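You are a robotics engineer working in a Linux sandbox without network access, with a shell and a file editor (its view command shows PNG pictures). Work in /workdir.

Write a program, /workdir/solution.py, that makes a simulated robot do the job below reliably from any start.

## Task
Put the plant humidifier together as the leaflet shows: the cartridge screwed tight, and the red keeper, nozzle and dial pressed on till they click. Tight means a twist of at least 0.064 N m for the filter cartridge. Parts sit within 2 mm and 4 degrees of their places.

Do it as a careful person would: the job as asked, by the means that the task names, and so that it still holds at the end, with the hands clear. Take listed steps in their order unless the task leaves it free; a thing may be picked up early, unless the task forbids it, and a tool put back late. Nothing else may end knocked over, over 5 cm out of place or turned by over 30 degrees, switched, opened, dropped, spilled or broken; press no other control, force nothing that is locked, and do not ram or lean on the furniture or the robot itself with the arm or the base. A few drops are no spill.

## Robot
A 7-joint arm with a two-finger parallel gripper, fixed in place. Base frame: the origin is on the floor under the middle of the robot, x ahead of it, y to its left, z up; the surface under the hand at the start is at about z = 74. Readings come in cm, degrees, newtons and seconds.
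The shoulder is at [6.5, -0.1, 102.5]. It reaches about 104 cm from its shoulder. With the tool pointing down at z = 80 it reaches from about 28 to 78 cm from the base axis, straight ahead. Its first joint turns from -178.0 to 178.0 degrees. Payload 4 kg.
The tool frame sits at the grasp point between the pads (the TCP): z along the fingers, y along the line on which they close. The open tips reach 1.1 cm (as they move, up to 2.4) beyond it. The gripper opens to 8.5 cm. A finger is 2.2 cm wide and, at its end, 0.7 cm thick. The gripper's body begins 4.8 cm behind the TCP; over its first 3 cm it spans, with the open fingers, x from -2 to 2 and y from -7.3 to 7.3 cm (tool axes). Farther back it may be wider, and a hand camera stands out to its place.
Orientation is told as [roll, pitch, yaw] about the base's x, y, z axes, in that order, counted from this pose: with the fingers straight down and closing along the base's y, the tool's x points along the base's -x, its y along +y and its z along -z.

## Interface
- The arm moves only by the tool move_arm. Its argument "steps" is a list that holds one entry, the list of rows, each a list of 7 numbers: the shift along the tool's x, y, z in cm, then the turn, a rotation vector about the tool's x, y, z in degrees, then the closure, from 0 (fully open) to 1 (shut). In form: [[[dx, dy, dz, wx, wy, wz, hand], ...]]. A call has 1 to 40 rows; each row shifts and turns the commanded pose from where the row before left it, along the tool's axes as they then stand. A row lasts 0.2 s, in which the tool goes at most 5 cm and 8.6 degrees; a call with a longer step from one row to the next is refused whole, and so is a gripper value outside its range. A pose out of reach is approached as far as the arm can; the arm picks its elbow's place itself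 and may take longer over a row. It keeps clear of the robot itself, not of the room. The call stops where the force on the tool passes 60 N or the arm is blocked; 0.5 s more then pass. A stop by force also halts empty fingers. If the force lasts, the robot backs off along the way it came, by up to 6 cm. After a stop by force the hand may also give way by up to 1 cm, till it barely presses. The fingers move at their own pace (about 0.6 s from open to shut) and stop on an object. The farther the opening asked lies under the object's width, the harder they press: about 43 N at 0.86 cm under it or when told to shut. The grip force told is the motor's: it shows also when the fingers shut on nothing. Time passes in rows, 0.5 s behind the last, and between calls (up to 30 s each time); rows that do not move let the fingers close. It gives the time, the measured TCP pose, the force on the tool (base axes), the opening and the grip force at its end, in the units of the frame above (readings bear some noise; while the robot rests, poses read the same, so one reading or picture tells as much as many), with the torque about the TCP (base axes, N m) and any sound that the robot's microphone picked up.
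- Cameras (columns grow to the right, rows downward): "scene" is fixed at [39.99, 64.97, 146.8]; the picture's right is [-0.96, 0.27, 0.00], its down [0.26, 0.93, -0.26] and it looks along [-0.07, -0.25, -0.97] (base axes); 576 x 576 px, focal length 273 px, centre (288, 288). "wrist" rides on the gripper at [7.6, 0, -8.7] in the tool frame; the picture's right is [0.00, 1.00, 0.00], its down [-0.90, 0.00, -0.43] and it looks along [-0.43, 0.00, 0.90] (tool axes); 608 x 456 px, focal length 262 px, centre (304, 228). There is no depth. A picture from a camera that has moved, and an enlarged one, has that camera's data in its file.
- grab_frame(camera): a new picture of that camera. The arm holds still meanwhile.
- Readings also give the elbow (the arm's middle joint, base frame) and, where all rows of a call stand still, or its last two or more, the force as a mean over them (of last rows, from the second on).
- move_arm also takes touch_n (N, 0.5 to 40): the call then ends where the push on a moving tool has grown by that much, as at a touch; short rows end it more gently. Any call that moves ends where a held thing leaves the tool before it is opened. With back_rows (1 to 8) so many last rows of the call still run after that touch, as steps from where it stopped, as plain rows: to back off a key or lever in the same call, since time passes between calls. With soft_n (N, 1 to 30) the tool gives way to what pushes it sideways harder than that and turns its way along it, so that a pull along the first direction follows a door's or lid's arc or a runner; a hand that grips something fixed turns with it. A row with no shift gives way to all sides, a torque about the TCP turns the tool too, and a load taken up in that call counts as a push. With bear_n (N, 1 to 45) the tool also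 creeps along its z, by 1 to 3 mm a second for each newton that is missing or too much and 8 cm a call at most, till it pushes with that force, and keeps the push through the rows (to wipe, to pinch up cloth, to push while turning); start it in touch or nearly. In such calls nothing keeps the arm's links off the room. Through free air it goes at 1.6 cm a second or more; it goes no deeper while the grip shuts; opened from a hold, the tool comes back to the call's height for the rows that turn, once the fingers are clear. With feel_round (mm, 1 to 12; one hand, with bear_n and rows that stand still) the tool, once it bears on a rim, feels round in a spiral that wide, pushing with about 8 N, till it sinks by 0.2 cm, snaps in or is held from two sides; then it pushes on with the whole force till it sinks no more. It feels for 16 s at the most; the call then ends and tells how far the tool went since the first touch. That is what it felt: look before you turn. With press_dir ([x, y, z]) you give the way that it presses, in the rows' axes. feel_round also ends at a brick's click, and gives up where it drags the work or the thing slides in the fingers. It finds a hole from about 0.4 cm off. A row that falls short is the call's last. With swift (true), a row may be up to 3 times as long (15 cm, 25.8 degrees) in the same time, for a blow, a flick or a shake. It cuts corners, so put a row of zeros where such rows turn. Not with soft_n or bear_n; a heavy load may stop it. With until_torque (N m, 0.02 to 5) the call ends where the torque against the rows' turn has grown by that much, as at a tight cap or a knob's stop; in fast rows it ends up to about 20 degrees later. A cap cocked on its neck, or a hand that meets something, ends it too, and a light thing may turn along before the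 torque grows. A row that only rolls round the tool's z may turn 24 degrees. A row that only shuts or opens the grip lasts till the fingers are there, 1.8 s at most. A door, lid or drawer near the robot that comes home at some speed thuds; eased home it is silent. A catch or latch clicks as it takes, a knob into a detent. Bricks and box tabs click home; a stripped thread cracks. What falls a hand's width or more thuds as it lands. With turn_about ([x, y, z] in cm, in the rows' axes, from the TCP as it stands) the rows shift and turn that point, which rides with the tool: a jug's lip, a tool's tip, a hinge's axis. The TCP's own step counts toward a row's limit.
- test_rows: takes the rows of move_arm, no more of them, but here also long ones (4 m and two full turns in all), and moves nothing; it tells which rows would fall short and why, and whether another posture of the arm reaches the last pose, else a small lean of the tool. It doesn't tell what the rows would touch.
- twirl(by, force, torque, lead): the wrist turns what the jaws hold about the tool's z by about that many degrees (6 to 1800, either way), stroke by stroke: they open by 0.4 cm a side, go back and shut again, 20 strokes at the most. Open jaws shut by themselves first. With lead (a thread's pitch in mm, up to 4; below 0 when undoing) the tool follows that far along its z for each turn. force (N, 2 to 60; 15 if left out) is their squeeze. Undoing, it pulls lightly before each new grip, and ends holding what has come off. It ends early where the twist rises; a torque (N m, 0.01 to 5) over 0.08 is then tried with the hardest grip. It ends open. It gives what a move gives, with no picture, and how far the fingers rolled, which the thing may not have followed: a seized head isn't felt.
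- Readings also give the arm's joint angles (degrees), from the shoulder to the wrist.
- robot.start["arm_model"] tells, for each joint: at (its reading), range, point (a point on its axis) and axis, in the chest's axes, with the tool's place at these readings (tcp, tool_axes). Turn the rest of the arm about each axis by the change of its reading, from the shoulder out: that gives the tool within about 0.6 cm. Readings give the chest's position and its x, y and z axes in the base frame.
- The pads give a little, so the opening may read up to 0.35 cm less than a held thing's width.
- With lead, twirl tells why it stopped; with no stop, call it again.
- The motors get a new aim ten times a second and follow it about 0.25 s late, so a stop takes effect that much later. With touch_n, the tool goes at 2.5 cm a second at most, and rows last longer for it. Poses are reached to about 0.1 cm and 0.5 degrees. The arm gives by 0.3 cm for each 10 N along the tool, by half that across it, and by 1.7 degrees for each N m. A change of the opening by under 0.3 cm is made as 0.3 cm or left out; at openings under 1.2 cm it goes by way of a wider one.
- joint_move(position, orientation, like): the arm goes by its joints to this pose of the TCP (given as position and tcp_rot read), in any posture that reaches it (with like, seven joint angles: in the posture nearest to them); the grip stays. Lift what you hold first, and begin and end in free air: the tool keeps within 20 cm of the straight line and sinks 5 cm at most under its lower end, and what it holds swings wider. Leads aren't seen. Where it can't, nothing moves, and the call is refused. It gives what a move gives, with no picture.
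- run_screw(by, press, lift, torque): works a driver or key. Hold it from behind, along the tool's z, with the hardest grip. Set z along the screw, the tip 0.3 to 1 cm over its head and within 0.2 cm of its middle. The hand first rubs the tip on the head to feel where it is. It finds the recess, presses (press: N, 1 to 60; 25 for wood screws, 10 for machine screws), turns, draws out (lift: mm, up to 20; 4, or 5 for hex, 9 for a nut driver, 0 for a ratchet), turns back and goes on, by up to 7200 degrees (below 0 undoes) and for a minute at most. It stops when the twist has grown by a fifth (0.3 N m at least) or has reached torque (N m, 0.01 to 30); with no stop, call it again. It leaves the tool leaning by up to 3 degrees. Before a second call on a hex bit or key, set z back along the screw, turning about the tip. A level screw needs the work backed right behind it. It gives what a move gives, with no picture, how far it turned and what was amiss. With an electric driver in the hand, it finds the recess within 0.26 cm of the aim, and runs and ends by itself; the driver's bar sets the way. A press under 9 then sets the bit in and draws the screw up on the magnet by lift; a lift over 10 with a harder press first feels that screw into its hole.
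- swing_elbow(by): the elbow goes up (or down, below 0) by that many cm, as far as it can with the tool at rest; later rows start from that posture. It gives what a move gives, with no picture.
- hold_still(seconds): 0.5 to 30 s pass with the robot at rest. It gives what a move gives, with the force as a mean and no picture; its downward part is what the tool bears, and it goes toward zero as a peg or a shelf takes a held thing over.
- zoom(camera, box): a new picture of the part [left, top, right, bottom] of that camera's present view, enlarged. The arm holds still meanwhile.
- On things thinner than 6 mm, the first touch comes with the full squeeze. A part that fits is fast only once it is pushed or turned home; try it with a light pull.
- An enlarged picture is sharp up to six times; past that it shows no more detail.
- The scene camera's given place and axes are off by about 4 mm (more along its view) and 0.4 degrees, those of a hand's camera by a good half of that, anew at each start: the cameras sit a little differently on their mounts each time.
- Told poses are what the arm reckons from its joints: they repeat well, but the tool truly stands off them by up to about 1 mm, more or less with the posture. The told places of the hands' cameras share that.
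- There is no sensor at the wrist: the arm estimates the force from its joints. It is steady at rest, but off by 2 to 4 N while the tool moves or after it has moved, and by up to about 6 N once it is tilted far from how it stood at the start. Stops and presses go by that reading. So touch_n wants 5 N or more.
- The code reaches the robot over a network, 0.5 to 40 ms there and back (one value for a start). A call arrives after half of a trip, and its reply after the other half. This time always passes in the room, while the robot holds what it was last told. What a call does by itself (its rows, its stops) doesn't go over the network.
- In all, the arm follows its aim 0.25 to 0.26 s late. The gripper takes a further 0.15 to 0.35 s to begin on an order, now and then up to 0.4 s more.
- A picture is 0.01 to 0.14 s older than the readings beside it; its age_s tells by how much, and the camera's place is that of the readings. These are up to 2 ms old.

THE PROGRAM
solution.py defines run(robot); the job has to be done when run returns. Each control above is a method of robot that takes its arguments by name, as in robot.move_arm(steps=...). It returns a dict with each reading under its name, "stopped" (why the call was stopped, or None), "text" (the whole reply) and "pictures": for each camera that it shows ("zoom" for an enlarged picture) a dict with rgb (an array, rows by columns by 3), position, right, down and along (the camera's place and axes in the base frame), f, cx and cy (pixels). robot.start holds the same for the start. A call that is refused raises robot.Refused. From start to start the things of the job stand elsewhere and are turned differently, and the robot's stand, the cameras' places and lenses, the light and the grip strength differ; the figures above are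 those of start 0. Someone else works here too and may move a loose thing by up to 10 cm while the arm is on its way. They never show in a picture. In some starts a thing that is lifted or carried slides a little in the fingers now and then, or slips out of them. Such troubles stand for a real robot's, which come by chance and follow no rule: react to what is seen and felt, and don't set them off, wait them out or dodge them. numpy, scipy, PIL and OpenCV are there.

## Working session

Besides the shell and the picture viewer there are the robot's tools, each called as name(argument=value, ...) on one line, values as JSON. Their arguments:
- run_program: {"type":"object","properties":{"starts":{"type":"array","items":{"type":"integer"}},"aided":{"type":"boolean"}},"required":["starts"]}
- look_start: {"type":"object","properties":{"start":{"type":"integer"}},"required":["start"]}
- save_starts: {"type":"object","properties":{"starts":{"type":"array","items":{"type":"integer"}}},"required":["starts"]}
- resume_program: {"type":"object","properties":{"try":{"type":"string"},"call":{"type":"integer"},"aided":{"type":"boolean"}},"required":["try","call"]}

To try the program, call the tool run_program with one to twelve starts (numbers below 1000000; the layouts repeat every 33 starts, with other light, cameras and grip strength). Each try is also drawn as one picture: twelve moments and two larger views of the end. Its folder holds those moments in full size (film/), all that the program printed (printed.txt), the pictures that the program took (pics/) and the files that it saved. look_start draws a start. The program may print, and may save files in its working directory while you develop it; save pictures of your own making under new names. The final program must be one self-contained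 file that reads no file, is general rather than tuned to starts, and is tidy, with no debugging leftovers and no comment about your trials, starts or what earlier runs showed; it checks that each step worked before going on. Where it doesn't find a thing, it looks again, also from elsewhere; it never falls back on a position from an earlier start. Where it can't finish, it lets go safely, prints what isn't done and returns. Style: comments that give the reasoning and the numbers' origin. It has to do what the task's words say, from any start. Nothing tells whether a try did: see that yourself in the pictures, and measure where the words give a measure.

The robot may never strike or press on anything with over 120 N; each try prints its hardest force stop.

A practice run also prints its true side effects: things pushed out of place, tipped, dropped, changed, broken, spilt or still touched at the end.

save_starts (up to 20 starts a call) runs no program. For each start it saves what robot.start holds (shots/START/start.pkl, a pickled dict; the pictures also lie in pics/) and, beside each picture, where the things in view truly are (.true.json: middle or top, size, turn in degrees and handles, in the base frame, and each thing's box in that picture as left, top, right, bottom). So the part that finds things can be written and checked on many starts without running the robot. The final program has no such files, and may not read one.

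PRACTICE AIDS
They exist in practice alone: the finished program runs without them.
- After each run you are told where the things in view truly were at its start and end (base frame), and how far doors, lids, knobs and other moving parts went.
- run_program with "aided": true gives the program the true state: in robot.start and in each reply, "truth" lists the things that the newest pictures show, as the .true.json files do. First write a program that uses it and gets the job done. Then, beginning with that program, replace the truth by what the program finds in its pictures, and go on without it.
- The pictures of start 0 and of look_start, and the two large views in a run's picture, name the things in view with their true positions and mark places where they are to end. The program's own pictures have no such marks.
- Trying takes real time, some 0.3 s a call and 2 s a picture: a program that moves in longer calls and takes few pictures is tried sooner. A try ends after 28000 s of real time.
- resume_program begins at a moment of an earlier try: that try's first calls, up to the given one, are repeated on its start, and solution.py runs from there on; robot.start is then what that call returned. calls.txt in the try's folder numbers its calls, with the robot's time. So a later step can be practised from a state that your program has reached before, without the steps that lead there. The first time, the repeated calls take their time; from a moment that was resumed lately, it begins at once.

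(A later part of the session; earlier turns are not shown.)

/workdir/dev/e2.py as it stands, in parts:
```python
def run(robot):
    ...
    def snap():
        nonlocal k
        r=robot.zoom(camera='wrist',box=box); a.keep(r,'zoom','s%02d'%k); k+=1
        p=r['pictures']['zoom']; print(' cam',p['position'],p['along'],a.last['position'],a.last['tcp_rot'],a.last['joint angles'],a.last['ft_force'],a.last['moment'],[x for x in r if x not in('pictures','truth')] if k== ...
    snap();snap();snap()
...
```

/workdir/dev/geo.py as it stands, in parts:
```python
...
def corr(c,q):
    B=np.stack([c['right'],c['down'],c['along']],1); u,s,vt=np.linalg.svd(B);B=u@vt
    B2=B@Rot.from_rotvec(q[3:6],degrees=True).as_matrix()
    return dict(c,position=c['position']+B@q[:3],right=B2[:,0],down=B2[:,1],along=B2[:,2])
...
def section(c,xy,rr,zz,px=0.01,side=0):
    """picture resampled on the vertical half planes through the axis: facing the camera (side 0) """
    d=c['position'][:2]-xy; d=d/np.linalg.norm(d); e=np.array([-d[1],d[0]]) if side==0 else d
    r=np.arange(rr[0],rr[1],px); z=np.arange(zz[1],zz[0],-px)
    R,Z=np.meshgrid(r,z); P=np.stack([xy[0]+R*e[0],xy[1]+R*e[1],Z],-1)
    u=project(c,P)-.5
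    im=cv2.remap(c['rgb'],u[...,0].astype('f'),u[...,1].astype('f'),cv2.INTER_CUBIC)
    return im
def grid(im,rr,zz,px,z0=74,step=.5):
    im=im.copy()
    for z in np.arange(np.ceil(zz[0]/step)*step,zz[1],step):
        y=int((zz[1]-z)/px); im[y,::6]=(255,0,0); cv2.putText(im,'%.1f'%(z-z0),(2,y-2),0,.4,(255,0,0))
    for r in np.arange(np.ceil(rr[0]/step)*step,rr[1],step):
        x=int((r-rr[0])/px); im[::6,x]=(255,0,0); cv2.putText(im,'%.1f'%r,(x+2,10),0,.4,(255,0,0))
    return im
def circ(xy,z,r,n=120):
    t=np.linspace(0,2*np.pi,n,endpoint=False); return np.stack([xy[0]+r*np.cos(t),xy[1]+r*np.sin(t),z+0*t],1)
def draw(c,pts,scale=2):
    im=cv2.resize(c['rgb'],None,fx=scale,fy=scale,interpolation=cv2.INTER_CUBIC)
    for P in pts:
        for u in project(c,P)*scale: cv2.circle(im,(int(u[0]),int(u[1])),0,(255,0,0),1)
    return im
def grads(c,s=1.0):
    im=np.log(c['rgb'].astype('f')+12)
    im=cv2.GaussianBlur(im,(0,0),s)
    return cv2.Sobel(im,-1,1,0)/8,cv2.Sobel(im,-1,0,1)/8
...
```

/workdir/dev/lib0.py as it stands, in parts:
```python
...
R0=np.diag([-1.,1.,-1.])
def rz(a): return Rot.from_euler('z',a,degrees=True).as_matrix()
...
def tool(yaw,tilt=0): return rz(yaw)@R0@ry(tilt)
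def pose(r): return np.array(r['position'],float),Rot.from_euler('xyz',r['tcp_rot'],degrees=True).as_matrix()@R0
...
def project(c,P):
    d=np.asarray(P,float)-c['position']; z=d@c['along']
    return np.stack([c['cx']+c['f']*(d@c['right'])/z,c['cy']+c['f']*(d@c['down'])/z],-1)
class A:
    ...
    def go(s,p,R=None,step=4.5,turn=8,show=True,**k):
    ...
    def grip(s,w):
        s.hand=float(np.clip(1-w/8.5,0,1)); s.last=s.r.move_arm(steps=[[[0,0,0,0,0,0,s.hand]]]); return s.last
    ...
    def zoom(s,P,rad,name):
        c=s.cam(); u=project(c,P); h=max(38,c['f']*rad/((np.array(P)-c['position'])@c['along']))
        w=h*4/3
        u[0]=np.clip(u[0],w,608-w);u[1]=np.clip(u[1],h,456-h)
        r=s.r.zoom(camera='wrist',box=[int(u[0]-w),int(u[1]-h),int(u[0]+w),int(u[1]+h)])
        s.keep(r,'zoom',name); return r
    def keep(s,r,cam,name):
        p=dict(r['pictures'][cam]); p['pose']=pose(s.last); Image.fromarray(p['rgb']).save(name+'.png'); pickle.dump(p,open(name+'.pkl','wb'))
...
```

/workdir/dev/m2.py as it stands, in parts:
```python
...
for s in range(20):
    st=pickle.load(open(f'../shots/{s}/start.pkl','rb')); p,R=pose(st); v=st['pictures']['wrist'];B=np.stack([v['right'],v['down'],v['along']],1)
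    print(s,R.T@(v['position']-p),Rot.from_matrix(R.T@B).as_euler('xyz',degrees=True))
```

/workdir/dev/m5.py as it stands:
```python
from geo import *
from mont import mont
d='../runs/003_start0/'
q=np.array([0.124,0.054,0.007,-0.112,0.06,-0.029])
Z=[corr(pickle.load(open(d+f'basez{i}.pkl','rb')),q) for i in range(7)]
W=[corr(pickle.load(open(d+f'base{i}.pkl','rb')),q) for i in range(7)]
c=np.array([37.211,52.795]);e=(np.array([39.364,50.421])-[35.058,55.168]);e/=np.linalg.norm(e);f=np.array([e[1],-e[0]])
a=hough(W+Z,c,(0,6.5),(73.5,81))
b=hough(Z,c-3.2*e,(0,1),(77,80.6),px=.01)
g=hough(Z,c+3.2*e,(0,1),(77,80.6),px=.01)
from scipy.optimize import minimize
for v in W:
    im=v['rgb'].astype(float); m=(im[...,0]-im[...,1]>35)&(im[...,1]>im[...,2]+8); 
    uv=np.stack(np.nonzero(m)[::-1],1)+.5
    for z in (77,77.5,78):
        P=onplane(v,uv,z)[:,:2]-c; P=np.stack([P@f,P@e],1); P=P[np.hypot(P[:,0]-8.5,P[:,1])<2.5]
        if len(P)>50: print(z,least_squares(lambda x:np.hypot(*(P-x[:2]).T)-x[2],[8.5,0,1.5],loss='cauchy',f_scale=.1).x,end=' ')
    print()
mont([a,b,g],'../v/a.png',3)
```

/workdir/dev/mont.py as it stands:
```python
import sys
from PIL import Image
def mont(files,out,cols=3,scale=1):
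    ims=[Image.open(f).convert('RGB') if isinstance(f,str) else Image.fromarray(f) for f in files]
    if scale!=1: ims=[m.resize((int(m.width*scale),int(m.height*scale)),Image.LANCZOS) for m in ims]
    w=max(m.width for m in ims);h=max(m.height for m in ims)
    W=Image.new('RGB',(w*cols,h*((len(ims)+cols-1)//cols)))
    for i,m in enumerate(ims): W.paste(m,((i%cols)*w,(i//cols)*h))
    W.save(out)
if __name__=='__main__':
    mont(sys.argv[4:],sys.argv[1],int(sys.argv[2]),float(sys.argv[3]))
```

View /workdir/v/a.png

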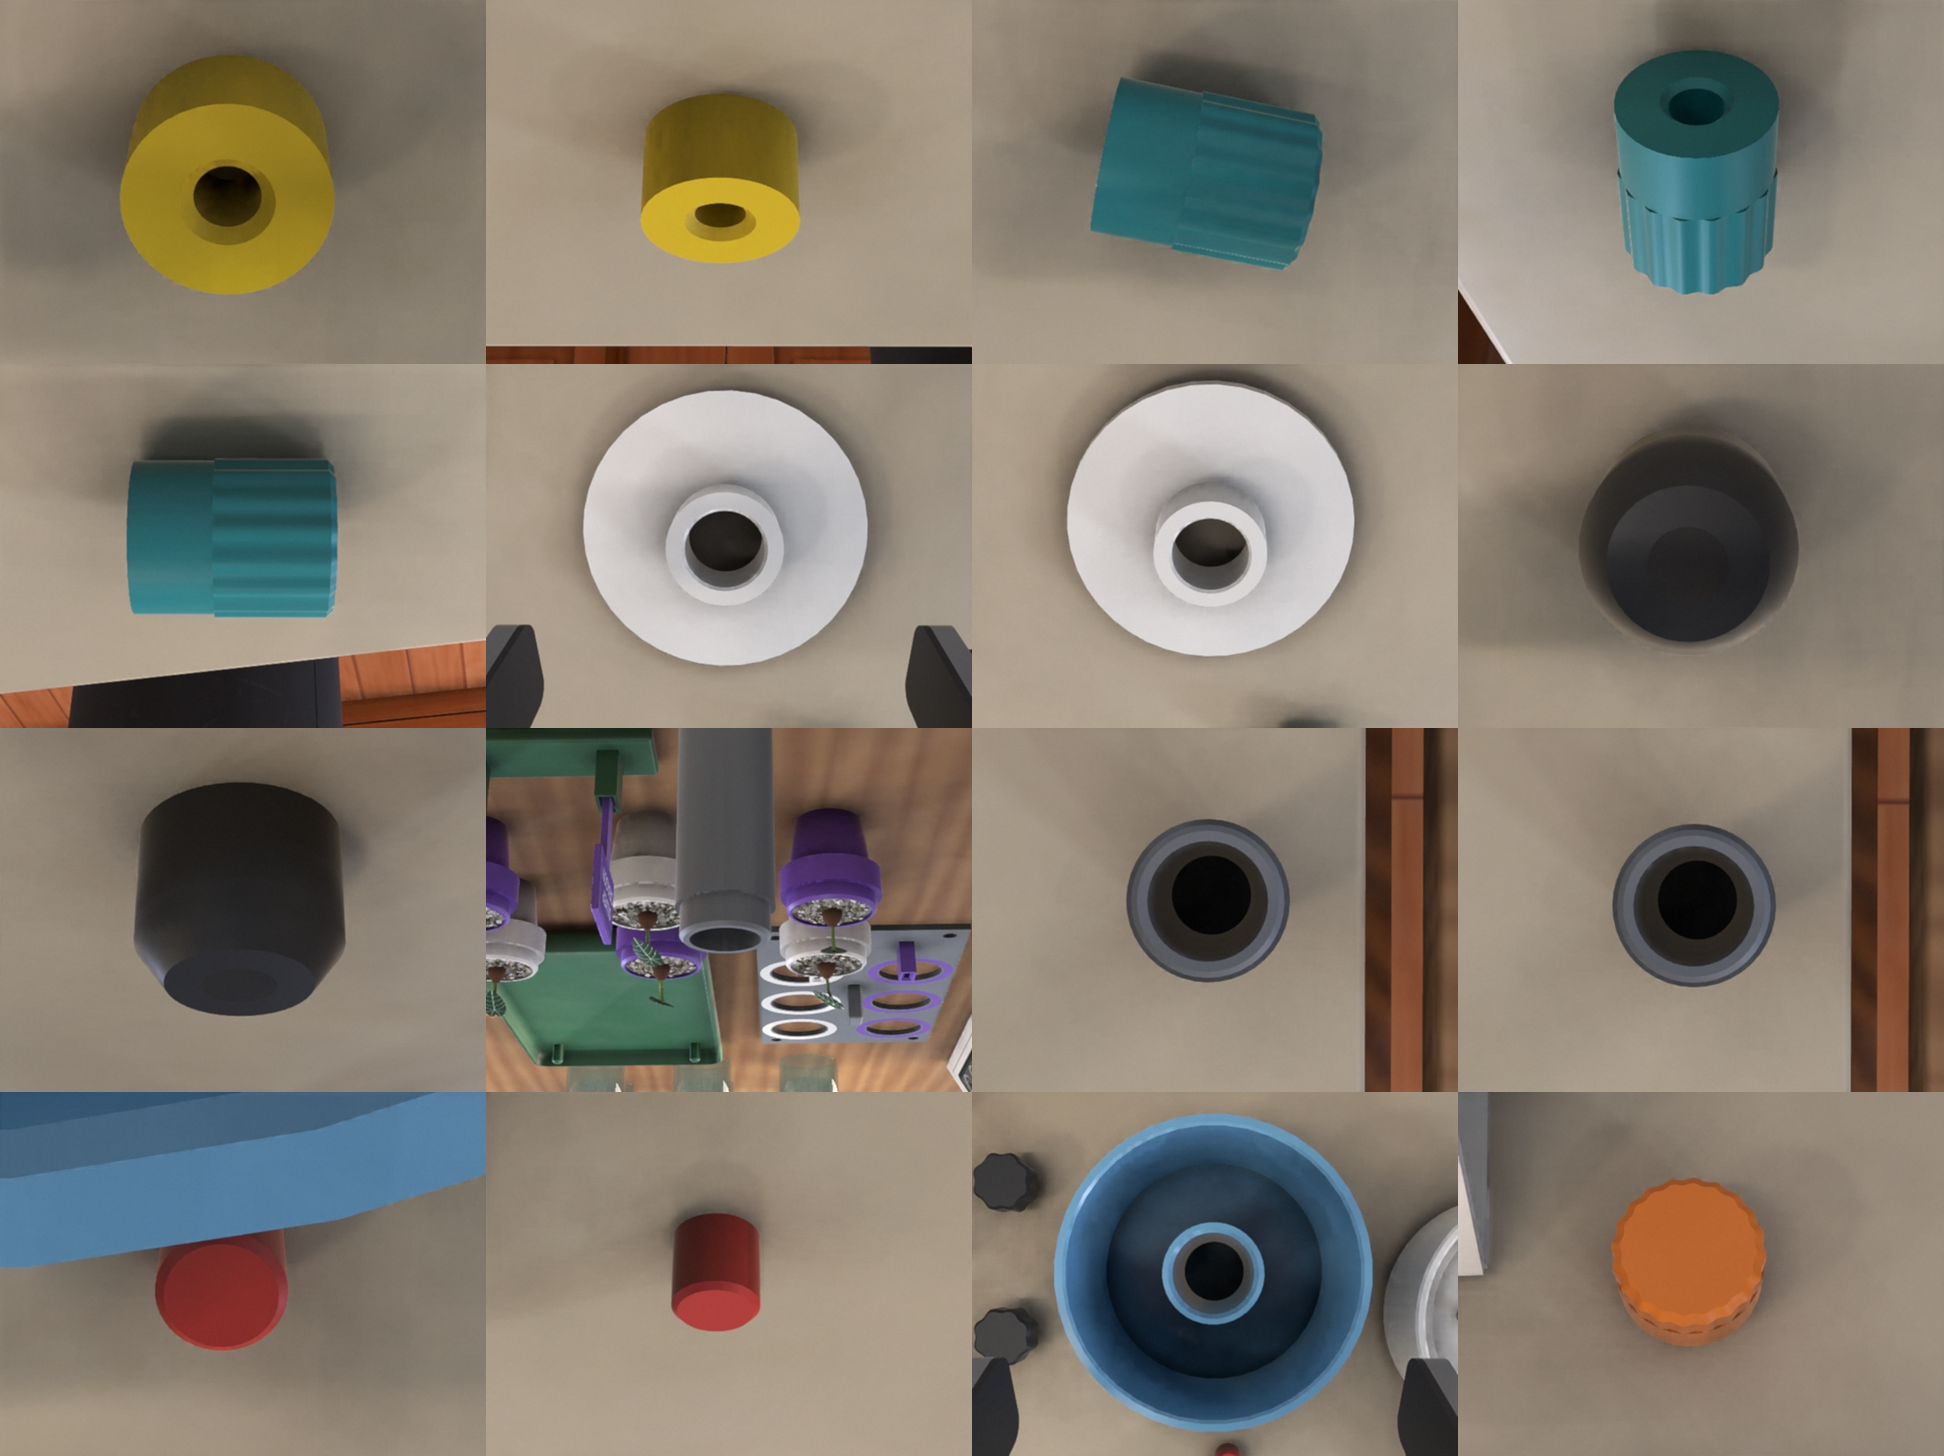

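```bash
cd /workdir/dev && sed -i 's/y=int((zz\[1\]-z)\/px); im/y=min(len(im)-1,int((zz[1]-z)\/px)); im/' geo.py && python3 m5.py
```

```text
[(0.78, 0.7, 4.56), (0.75, 1.08, 4.38), (0.68, 6.02, 5.34), (0.68, 1.12, 3.74), (0.67, 5.54, 5.24), (0.64, 0.94, 4.54), (0.63, 5.94, 5.48), (0.62, 1.22, 3.98), (0.6, 0.02, 3.08), (0.55, 5.72, 5.46), (0.55, 5.02, 4.62), (0.54, 5.56, 4.58), (0.54, 5.48, 4.6), (0.53, 0.78, 2.88)]
[(0.64, 0.23, 6.16), (0.6, 0.13, 6.28), (0.5, 0.3, 5.48), (0.5, 0.28, 3.59), (0.48, 0.26, 5.39), (0.45, 0.0, 6.45), (0.44, 0.24, 5.9), (0.44, 0.23, 5.7), (0.44, 0.0, 5.98), (0.44, 0.0, 5.92), (0.44, 0.0, 5.18), (0.43, 0.39, 3.71), (0.43, 0.31, 4.74), (0.43, 0.3, 3.97)]
[(0.73, 0.31, 4.53), (0.7, 0.42, 3.72), (0.7, 0.41, 4.33), (0.7, 0.4, 3.67), (0.58, 0.43, 4.07), (0.55, 0.11, 3.23), (0.52, 0.0, 3.15), (0.45, 0.0, 3.32), (0.42, 0.2, 4.06), (0.42, 0.0, 3.46), (0.41, 0.08, 3.87), (0.4, 0.13, 3.9), (0.4, 0.0, 3.95), (0.39, 0.0, 4.22)]
77 [8.774 0.02  1.574] 77.5 [8.321 0.014 1.535] 78 [7.868 0.008 1.495] 
77 [8.905 0.019 1.578] 77.5 [8.702 0.025 1.542] 78 [8.5   0.031 1.507] 
77 [8.906 0.016 1.583] 77.5 [8.266 0.006 1.539] 78 [ 7.626 -0.004  1.494] 
77 [8.896 0.085 1.579] 77.5 [ 8.678 -0.149  1.539] 78 [ 8.461 -0.382  1.5  ] 
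77 [ 8.821 -0.061  1.569] 77.5 [ 8.582 -0.554  1.523] 78 [ 8.344 -1.039  1.473] 
77 [ 8.903 -0.046  1.587] 77.5 [8.673 0.195 1.548] 78 [8.444 0.435 1.508] 
77 [8.884 0.202 1.582] 77.5 [8.605 0.698 1.536] 78 [8.327 1.187 1.486] 
```

View /workdir/v/a.png

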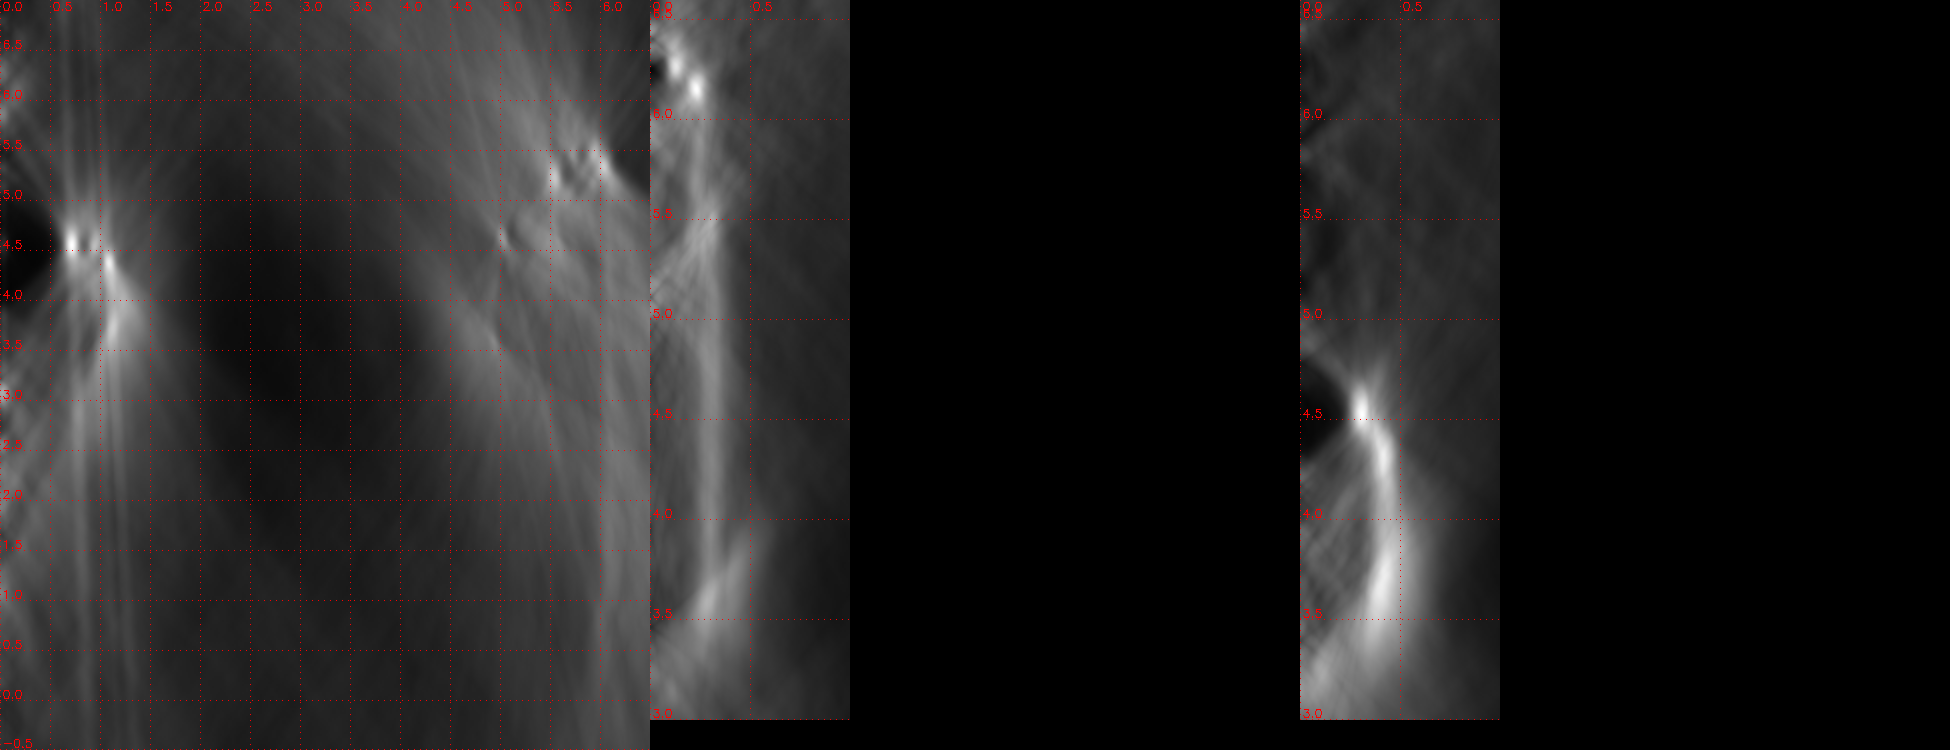

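```bash
cd /workdir/dev && cat > m6.py <<'EOF'
from geo import *
from mont import mont
import json
ims=[]
for s in range(20):
    st=pickle.load(open(f'../shots/{s}/start.pkl','rb')); c=st['pictures']['scene']
    T={}
    for k in ['scene','wrist']:
        for t in json.load(open(f'../shots/{s}/pics/000_{k}.true.json'))['things']:
            T[t['name']]=t
            if 'leaf' in t['name']: print(s,t)
    a=np.radians(45 if s!=15 else 0); u=np.array([np.cos(a),np.sin(a)]);v=np.array([np.sin(a),-np.cos(a)])
    U,V=np.meshgrid(np.arange(105,25,-.22),np.arange(-50,50,.22),indexing='ij')
    P=np.stack([U*u[0]+V*v[0],U*u[1]+V*v[1],74+0*U],-1); q=project(c,P)-.5
    im=cv2.remap(c['rgb'],q[...,0].astype('f'),q[...,1].astype('f'),cv2.INTER_CUBIC)
    cv2.putText(im,str(s),(5,20),0,.7,(255,0,0),2); ims.append(im)
mont(ims,'../v/a.png',4)
EOF
python3 m6.py
```

```text
(no output)
```

View /workdir/v/a.png

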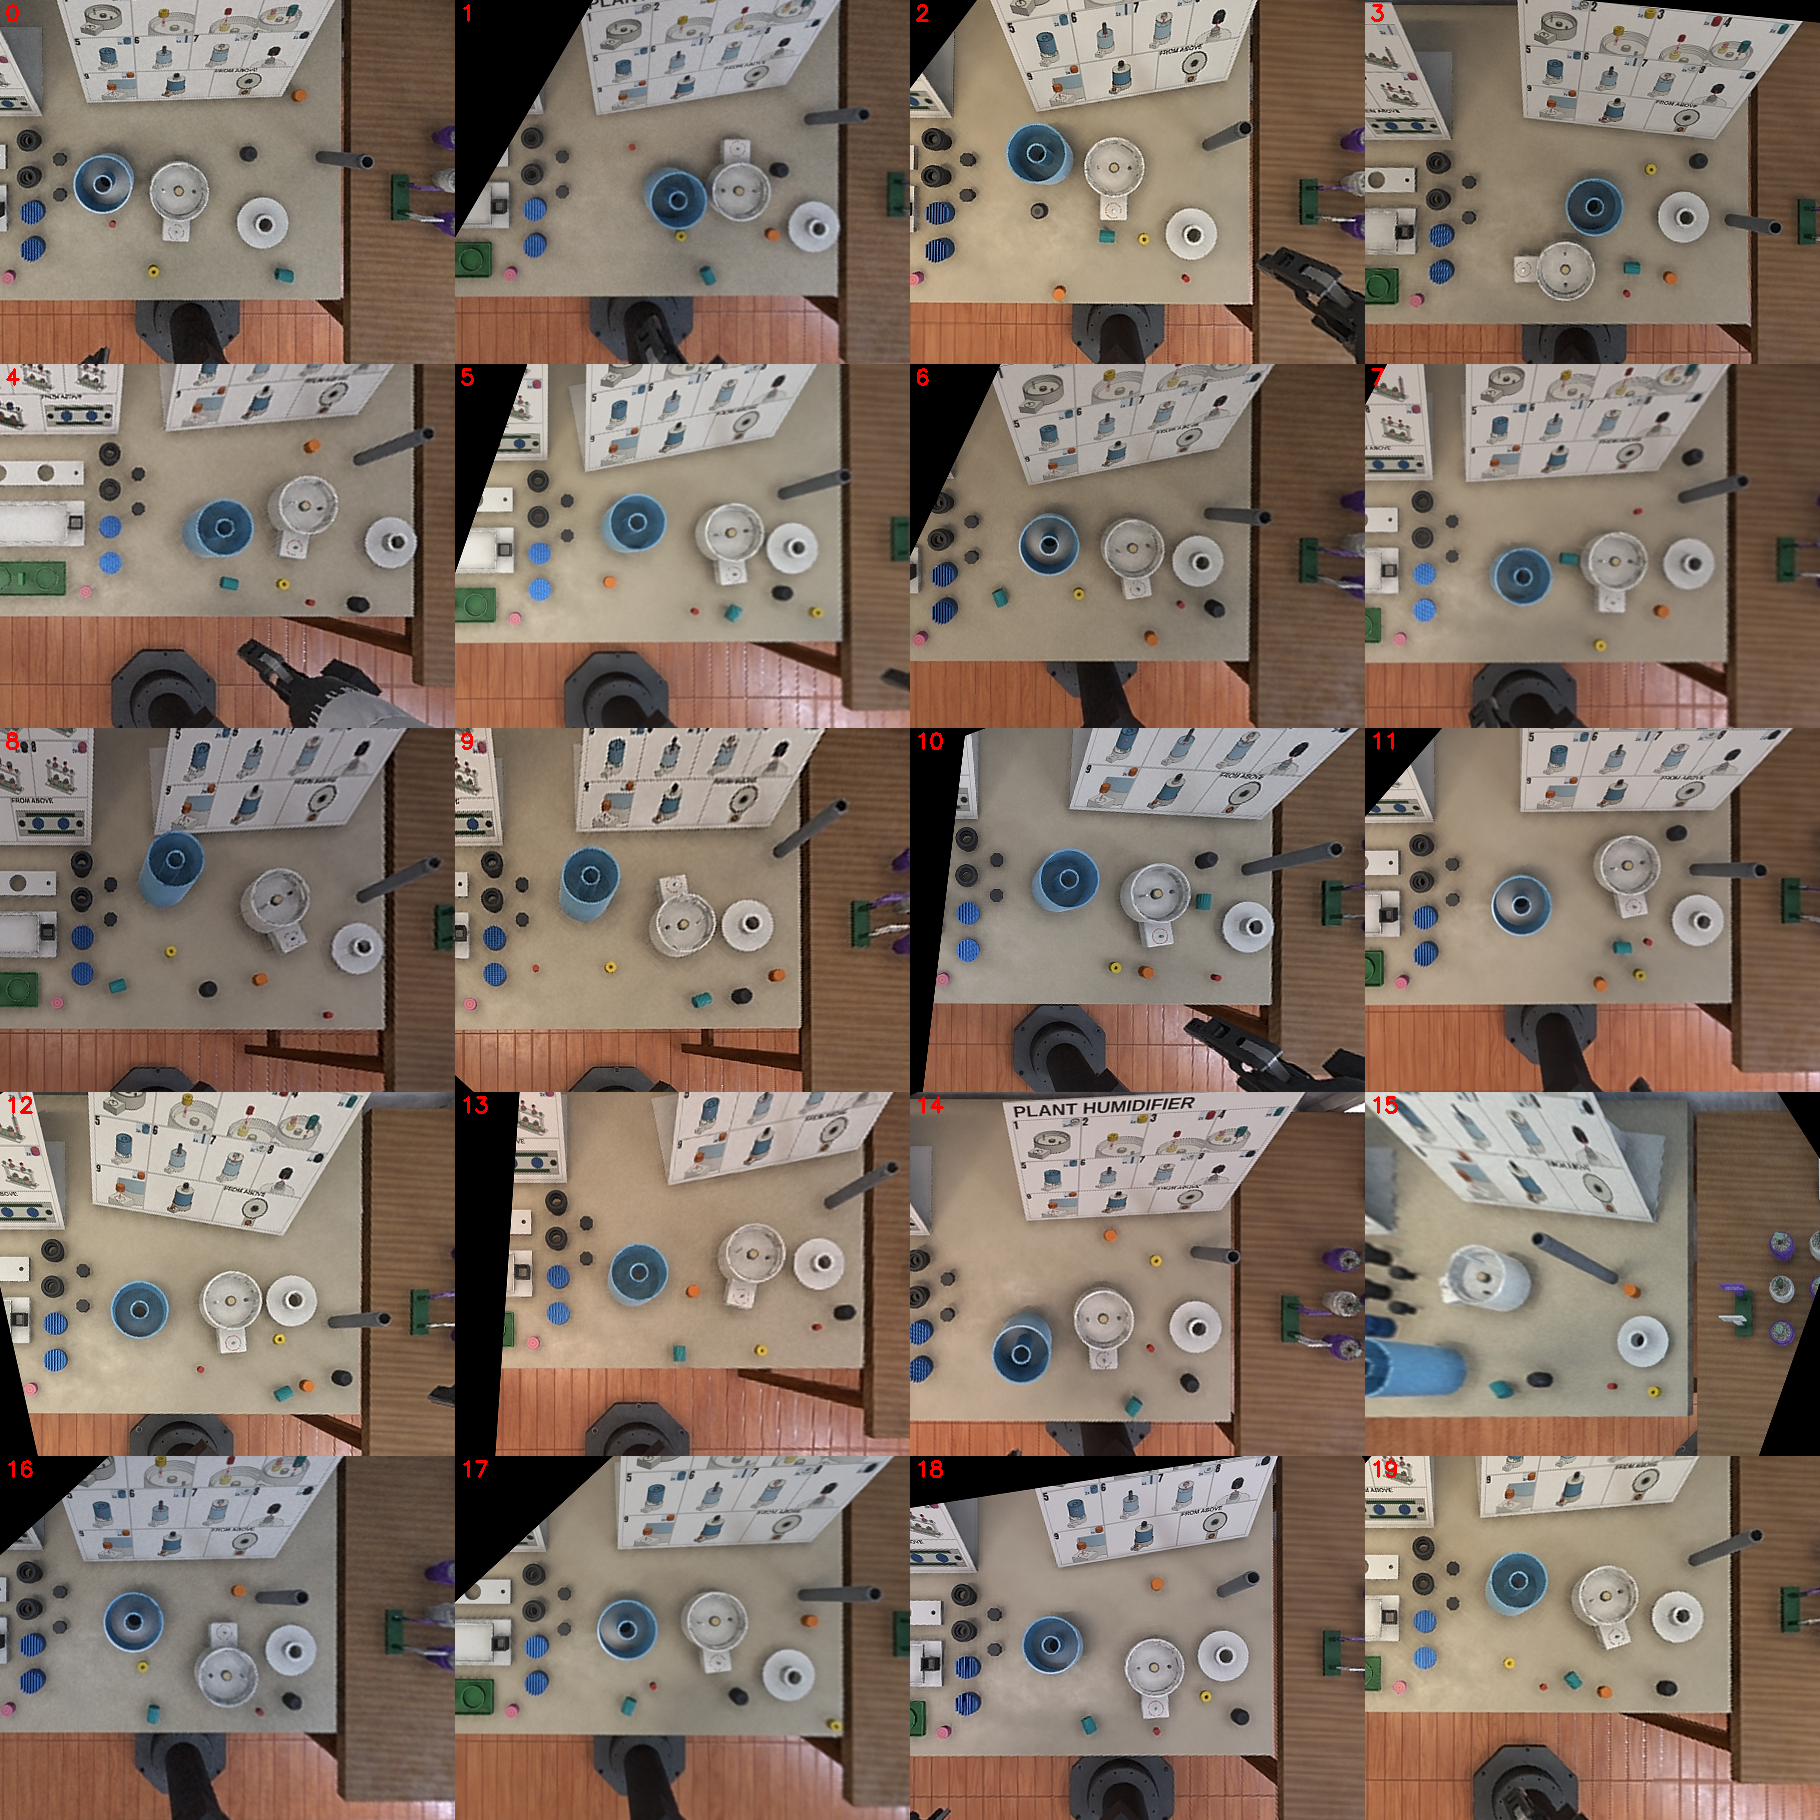

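```bash
cd /workdir
cd dev && cat > e3.py <<'EOF'
def run(robot):
    a=A(robot)
    def jm(p,R,like=None):
        e=Rot.from_matrix(R@R0.T).as_euler('xyz',degrees=True)
        k={} if like is None else dict(like=like)
        a.last=robot.joint_move(position=list(map(float,p)),orientation=list(map(float,e)),**k); print(a.last['text'])
    sc=robot.start['pictures']['scene']
    R=tool(-125,80); p=np.array([42,58,112.])
    print(R)
    jm(p,R,[57,0,0,120,0,-40,0])
    def snap(n):
        a.last=robot.hold_still(seconds=1)
        p,R=pose(a.last); u=project(sc,p-R[:,2]*7)
        a.keep(robot.zoom(camera='scene',box=[int(u[0]-110),int(u[1]-110),int(u[0]+110),int(u[1]+110)]),'zoom',n)
    for w in (8.5,5,3,1.4,0):
        t=a.last['t'];r=a.grip(w); print(w,a.hand,r['grip_width'],r['grip_force'],r['t']-t); snap('h%.1f'%w); print(a.last['grip_width'])
        if w in(3,8.5): a.keep(robot.grab_frame(camera='wrist'),'wrist','w%.1f'%w)
    a.grip(3)
    a.go(p,R@rz(90)); snap('side')
    print(robot.test_rows(steps=[[[0,0,50,0,0,0,0]]]))
EOF
cat lib0.py e3.py > ../solution.py
```

```text
(no output)
```

run_program(starts=[0])

```text
start 0: the program ran to its end; ended at 27 s after 23 calls; force stops 0; side effects: none; picture: runs/005_start0/film.png
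truly, at the start (base frame, cm): humidifier base middle [35.5, 51.0, 77.0], turned -48.0 degrees; float ring middle [21.0, 43.7, 74.7], turned -84.0 degrees; humidifier tank middle [28.3, 64.7, 79.0], turned 41.0 degrees; mist pipe middle [64.3, 35.1, 81.5], turned 152.0 degrees; tank lid middle [45.0, 34.4, 75.4], turned 16.0 degrees; float keeper middle [21.9, 57.1, 74.7], turned 119.0 degrees; filter cartridge middle [40.3, 23.3, 75.3], turned 123.0 degrees; mist nozzle middle [53.3, 47.1, 75.3], turned -151.0 degrees; mist dial middle [69.9, 48.2, 74.9], turned -4.0 degrees; heat sink middle [6.4, 65.5, 75.5], turned 135.0 degrees; thumb knob middle [18.9, 69.5, 75.3], turned 135.0 degrees; heat sink middle [12.0, 71.1, 75.5], turned 135.0 degrees; light module middle [-1.8, 64.9, 74.9], turned 135.0 degrees; lamp shade middle [17.3, 76.7, 76.2], turned 135.0 degrees; thumb knob middle [24.2, 74.8, 75.3], turned 135.0 degrees
truly, at the end (base frame, cm): humidifier base middle [35.5, 51.0, 77.0], turned -48.0 degrees; float ring middle [21.0, 43.7, 74.7], turned -84.0 degrees; humidifier tank middle [28.3, 64.7, 79.0], turned 41.0 degrees; mist pipe middle [64.3, 35.1, 81.5], turned 152.0 degrees; tank lid middle [45.0, 34.4, 75.4], turned 16.0 degrees; float keeper middle [21.9, 57.1, 74.7], turned 119.0 degrees; filter cartridge middle [40.3, 23.3, 75.3], turned 123.0 degrees; mist nozzle middle [53.3, 47.1, 75.3], turned -151.0 degrees; mist dial middle [69.9, 48.2, 74.9], turned -4.0 degrees; humidifier leaflet middle [58.5, 72.1, 87.3], turned -43.0 degrees; thumb knob middle [24.2, 74.8, 75.3], turned 135.0 degrees; thumb knob middle [18.9, 69.5, 75.3], turned 135.0 degrees
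[[ 0.0996005   0.81915204  0.56486252]
 [ 0.14224426 -0.57357644  0.80670728]
 [ 0.98480775  0.         -0.17364818]]
t: 6.2
position: [42.0, 58.05, 112.01]
tcp_rot: [0.6, 80.1, -124.3]
ft_force: [-1.9, -1.2, 1.3]
moment: [0.18, -0.23, -0.36]
grip_width: 8.51
grip_force: 0.1
joint angles: [61.2, 23.9, 1.0, 114.7, -8.1, -38.9, 5.1]
elbow: [14.7, 14.69, 140.89]
chest position: [-0.02, 0.01, 102.48]
chest axes: [[1.0, 0.0, 0.0], [0.0, 1.0, 0.0], [0.0, 0.0, 1.0]]
8.5 0.0 8.51 0.0 0.7999999999999998
8.51
5 0.4117647058823529 4.99 0.0 1.8000000000000007
4.99
3 0.6470588235294117 2.99 0.1 1.3999999999999986
2.99
1.4 0.8352941176470589 1.45 0.0 1.5
1.45
0 1.0 0.0 32.0 1.5
0.0
go [ 42.  58. 112.] err [0.04 0.06 0.  ] [ 0.03  0.22 -0.3 ] [41.8, 26.6, -25.6, 113.8, -18.2, -41.4, -67.0] [-2.0, -0.4, 1.1] None []
{'stopped': None, 'text': 'would fall short: row 1 (row 1: the arm is stretched; short by 14.4 cm and 0.0 degrees; no clear posture reaches the last pose from here)', 'would fall short': 'row 1 (row 1: the arm is stretched; short by 14.4 cm and 0.0 degrees; no clear posture reaches the last pose from here)', 'pictures': {}}
```

```bash
cd /workdir/dev && cat > m7.py <<'EOF'
from geo import *
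from mont import mont
d='../runs/005_start0/'
ims=[]
for n in ['h8.5','h3.0','h0.0','side']:
    c=pickle.load(open(d+n+'.pkl','rb')); p,R=c['pose']; px=.04
    rr=(-11,12);zz=(-19,4)
    a,z=np.meshgrid(np.arange(rr[0],rr[1],px),np.arange(zz[1],zz[0],-px))
    P=p+z[...,None]*R[:,2]+a[...,None]*R[:,0 if n=='side' else 1]
    u=project(c,P)-.5; im=cv2.remap(c['rgb'],u[...,0].astype('f'),u[...,1].astype('f'),cv2.INTER_CUBIC)
    im=(255*(im/255.)**.6).astype('uint8')
    ims.append(grid(im,rr,zz,px,0,2)); print(R.T@(c['position']-p))
mont(ims,'../v/a.png',2)
EOF
python3 m7.py
```

```text
[35.065 -5.499 -1.526]
[35.074 -5.499 -1.528]
[35.062 -5.518 -1.532]
[ -5.672 -35.034  -1.707]
```

View /workdir/v/a.png

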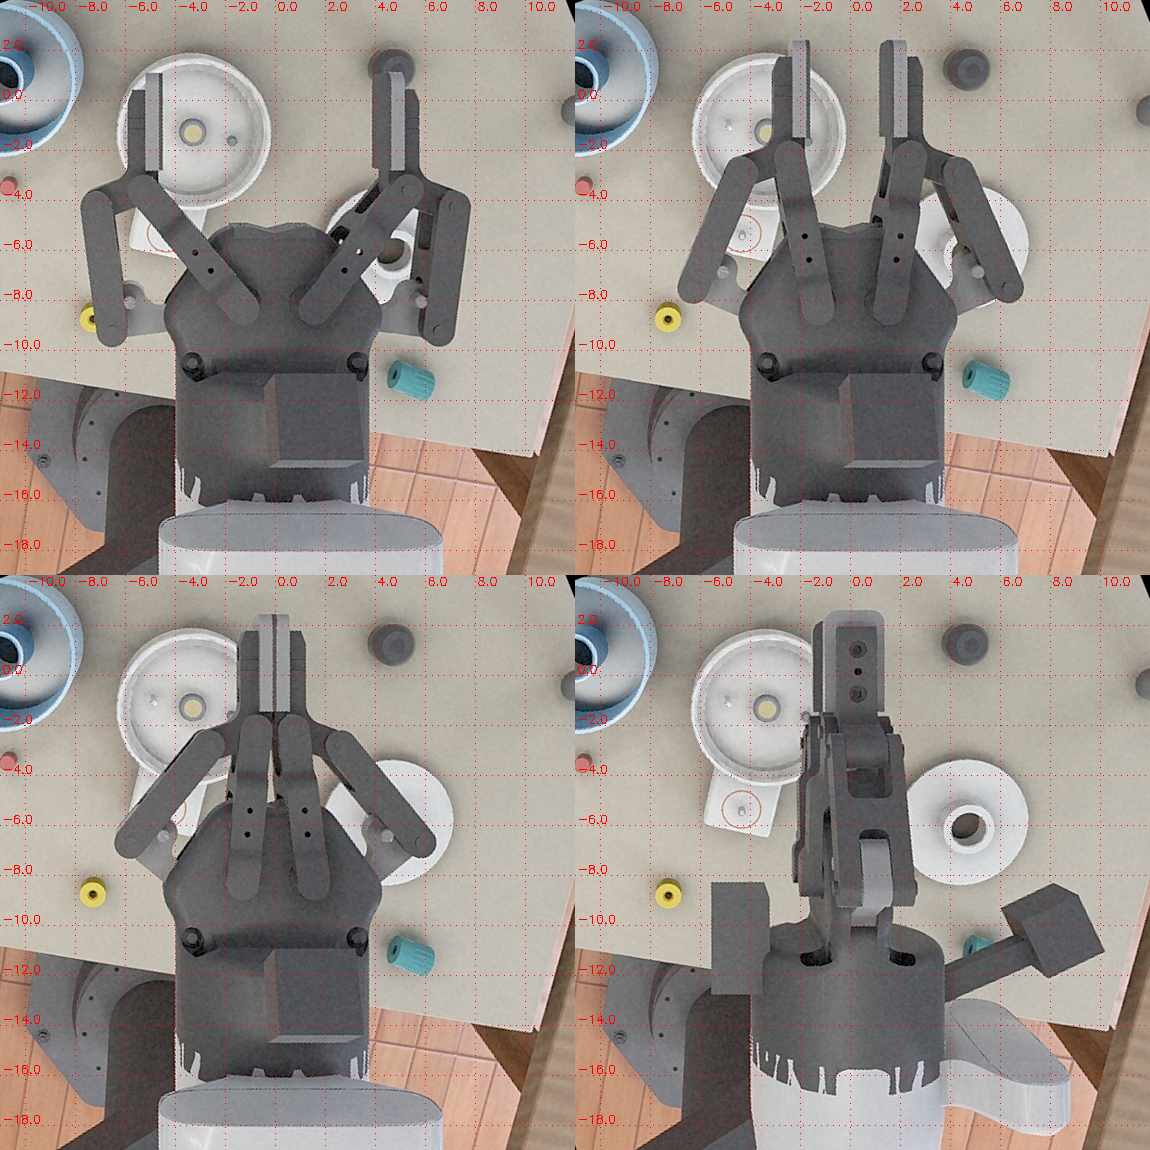

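```bash
cd /workdir/dev
cat > m8.py <<'EOF'
from geo import *
from mont import mont
d='../runs/004_start0/'
q=np.array([0.124,0.054,0.007,-0.112,0.06,-0.029])
def L(n): return corr(pickle.load(open(d+n+'.pkl','rb')),q)
def centre(c,xy,r,z,span=.6):
    gx,gy=grads(c,1.5); t=np.linspace(0,2*np.pi,90,endpoint=False)
    g=np.arange(-span,span,.01);X,Y=np.meshgrid(g,g);acc=0
    for a in t:
        P=np.stack([xy[0]+X+r*np.cos(a),xy[1]+Y+r*np.sin(a),74.27+z+0*X],-1)
        u=project(c,P)-.5; T=project(c,P+.01*np.array([-np.sin(a),np.cos(a),0]))-.5-u; T/=np.linalg.norm(T,axis=-1,keepdims=True)
        A=cv2.remap(gx,u[...,0].astype('f'),u[...,1].astype('f'),1);B=cv2.remap(gy,u[...,0].astype('f'),u[...,1].astype('f'),1)
        m=np.linalg.norm(A*T[...,1:2]-B*T[...,0:1],axis=-1); acc=acc+m/(m+.02)
    i=np.unravel_index(np.argmax(acc),acc.shape); return np.array(xy)+[X[i],Y[i]]
ims=[]
for n,xy,r,z,rr,zz in [('ring1',(21,43.7),1.08,1.4,1.5,2),('keeper1',(21.9,57.1),.58,1.4,1.2,2),('nozzle1',(53.3,47.1),1.15,2.7,2,3.2),('dial0',(69.9,48.2),1.15,1.8,1.6,2.3),('pipetop0',(64.3,35.1),1.0,15,2,0),('lid1',(45,34.4),2,2.8,6,3.3)]:
    c=L(n); p=centre(c,xy,r,z); print(n,p-xy)
    px=.008 if rr<3 else .02
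    zr=(74,74.27+zz) if zz else (86.5,89.8)
    ims.append(grid(section(c,p,(-rr,rr),zr,px),(-rr,rr),zr,px,74.27) if n=='pipetop0' else draw(c,[circ(p,74.27+z,r),circ(p,74.27,{'ring1':1.08,'keeper1':.7,'nozzle1':1.7,'dial0':1.25,'lid1':5.2}[n])],1))
for n,xy,r,z,rr,zz in [('tank0',(28.3,64.7),5.5,10,(0,6),(74,85)),('pipetop1',(64.3,35.1),1.0,15,(0,2),(87,90)),('lid0',(45,34.4),5.5,.8,(0,6),(74,78)),('ring0',(21,43.7),1.08,1.4,(0,1.5),(74,76))]:
    c=L(n); p=centre(c,xy,r,z); print(n,p-xy)
    gx,gy=grads(c);out=[]
    rs=np.arange(.2,rr[1],.01)
    for r_ in rs:
        P=circ(p,74.27+z,r_);u=project(c,P)-.5; T=np.roll(u,1,0)-np.roll(u,-1,0);T/=np.linalg.norm(T,axis=1,keepdims=True)
        A=cv2.remap(gx,u[None,:,0].astype('f'),u[None,:,1].astype('f'),1)[0];B=cv2.remap(gy,u[None,:,0].astype('f'),u[None,:,1].astype('f'),1)[0]
        m=np.linalg.norm(A*T[:,1:2]-B*T[:,0:1],axis=-1);out.append((m/(m+.02)).mean())
    out=np.array(out);print([(round(float(rs[i]),2),round(float(out[i]),2)) for i in np.nonzero((ni.maximum_filter(out,7)==out)&(out>.25))[0]])
mont(ims,'../v/a.png',3)
EOF
python3 m8.py
```

```text
ring1 [0.14 0.22]
keeper1 [0.08 0.15]
nozzle1 [-0.17  0.32]
dial0 [-0.02  0.2 ]
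pipetop0 [-0.25  0.4 ]
lid1 [0.59 0.59]
tank0 [0.03 0.03]
[(0.23, 0.42), (0.37, 0.44), (0.57, 0.5), (0.68, 0.48), (1.01, 0.91), (1.4, 0.9), (1.57, 0.69), (1.77, 0.96), (2.04, 0.31), (2.22, 0.29), (2.36, 0.28), (2.5, 0.3), (2.55, 0.3), (2.65, 0.31), (2.79, 0.33), (2.86, 0.32), (2.94, 0.32), (3.08, 0.35), (3.47, 0.59), (3.73, 0.75), (4.37, 0.53), (4.65, 0.45), (4.77, 0.46), (4.94, 0.41), (5.09, 0.89), (5.22, 0.72), (5.5, 0.87), (5.81, 0.28), (5.91, 0.27), (5.98, 0.27)]
pipetop1 [-0.02  0.16]
[(0.2, 0.47), (0.31, 0.42), (0.4, 0.45), (0.55, 0.64), (0.65, 0.48), (0.72, 0.5), (0.97, 0.94), (1.14, 0.71), (1.24, 0.86), (1.32, 0.93)]
lid0 [0.   0.16]
[(0.29, 0.29), (0.38, 0.29), (0.48, 0.29), (0.62, 0.39), (0.76, 0.43), (1.11, 0.62), (1.22, 0.57), (1.37, 0.71), (1.61, 0.41), (1.9, 0.51), (2.11, 0.61), (2.26, 0.47), (2.43, 0.41), (2.64, 0.37), (2.79, 0.43), (3.01, 0.29), (3.34, 0.25), (5.58, 0.93), (5.85, 0.5)]
ring0 [0.03 0.14]
[(0.2, 0.65), (0.3, 0.69), (0.38, 0.57), (0.5, 0.71), (1.1, 0.9)]
```

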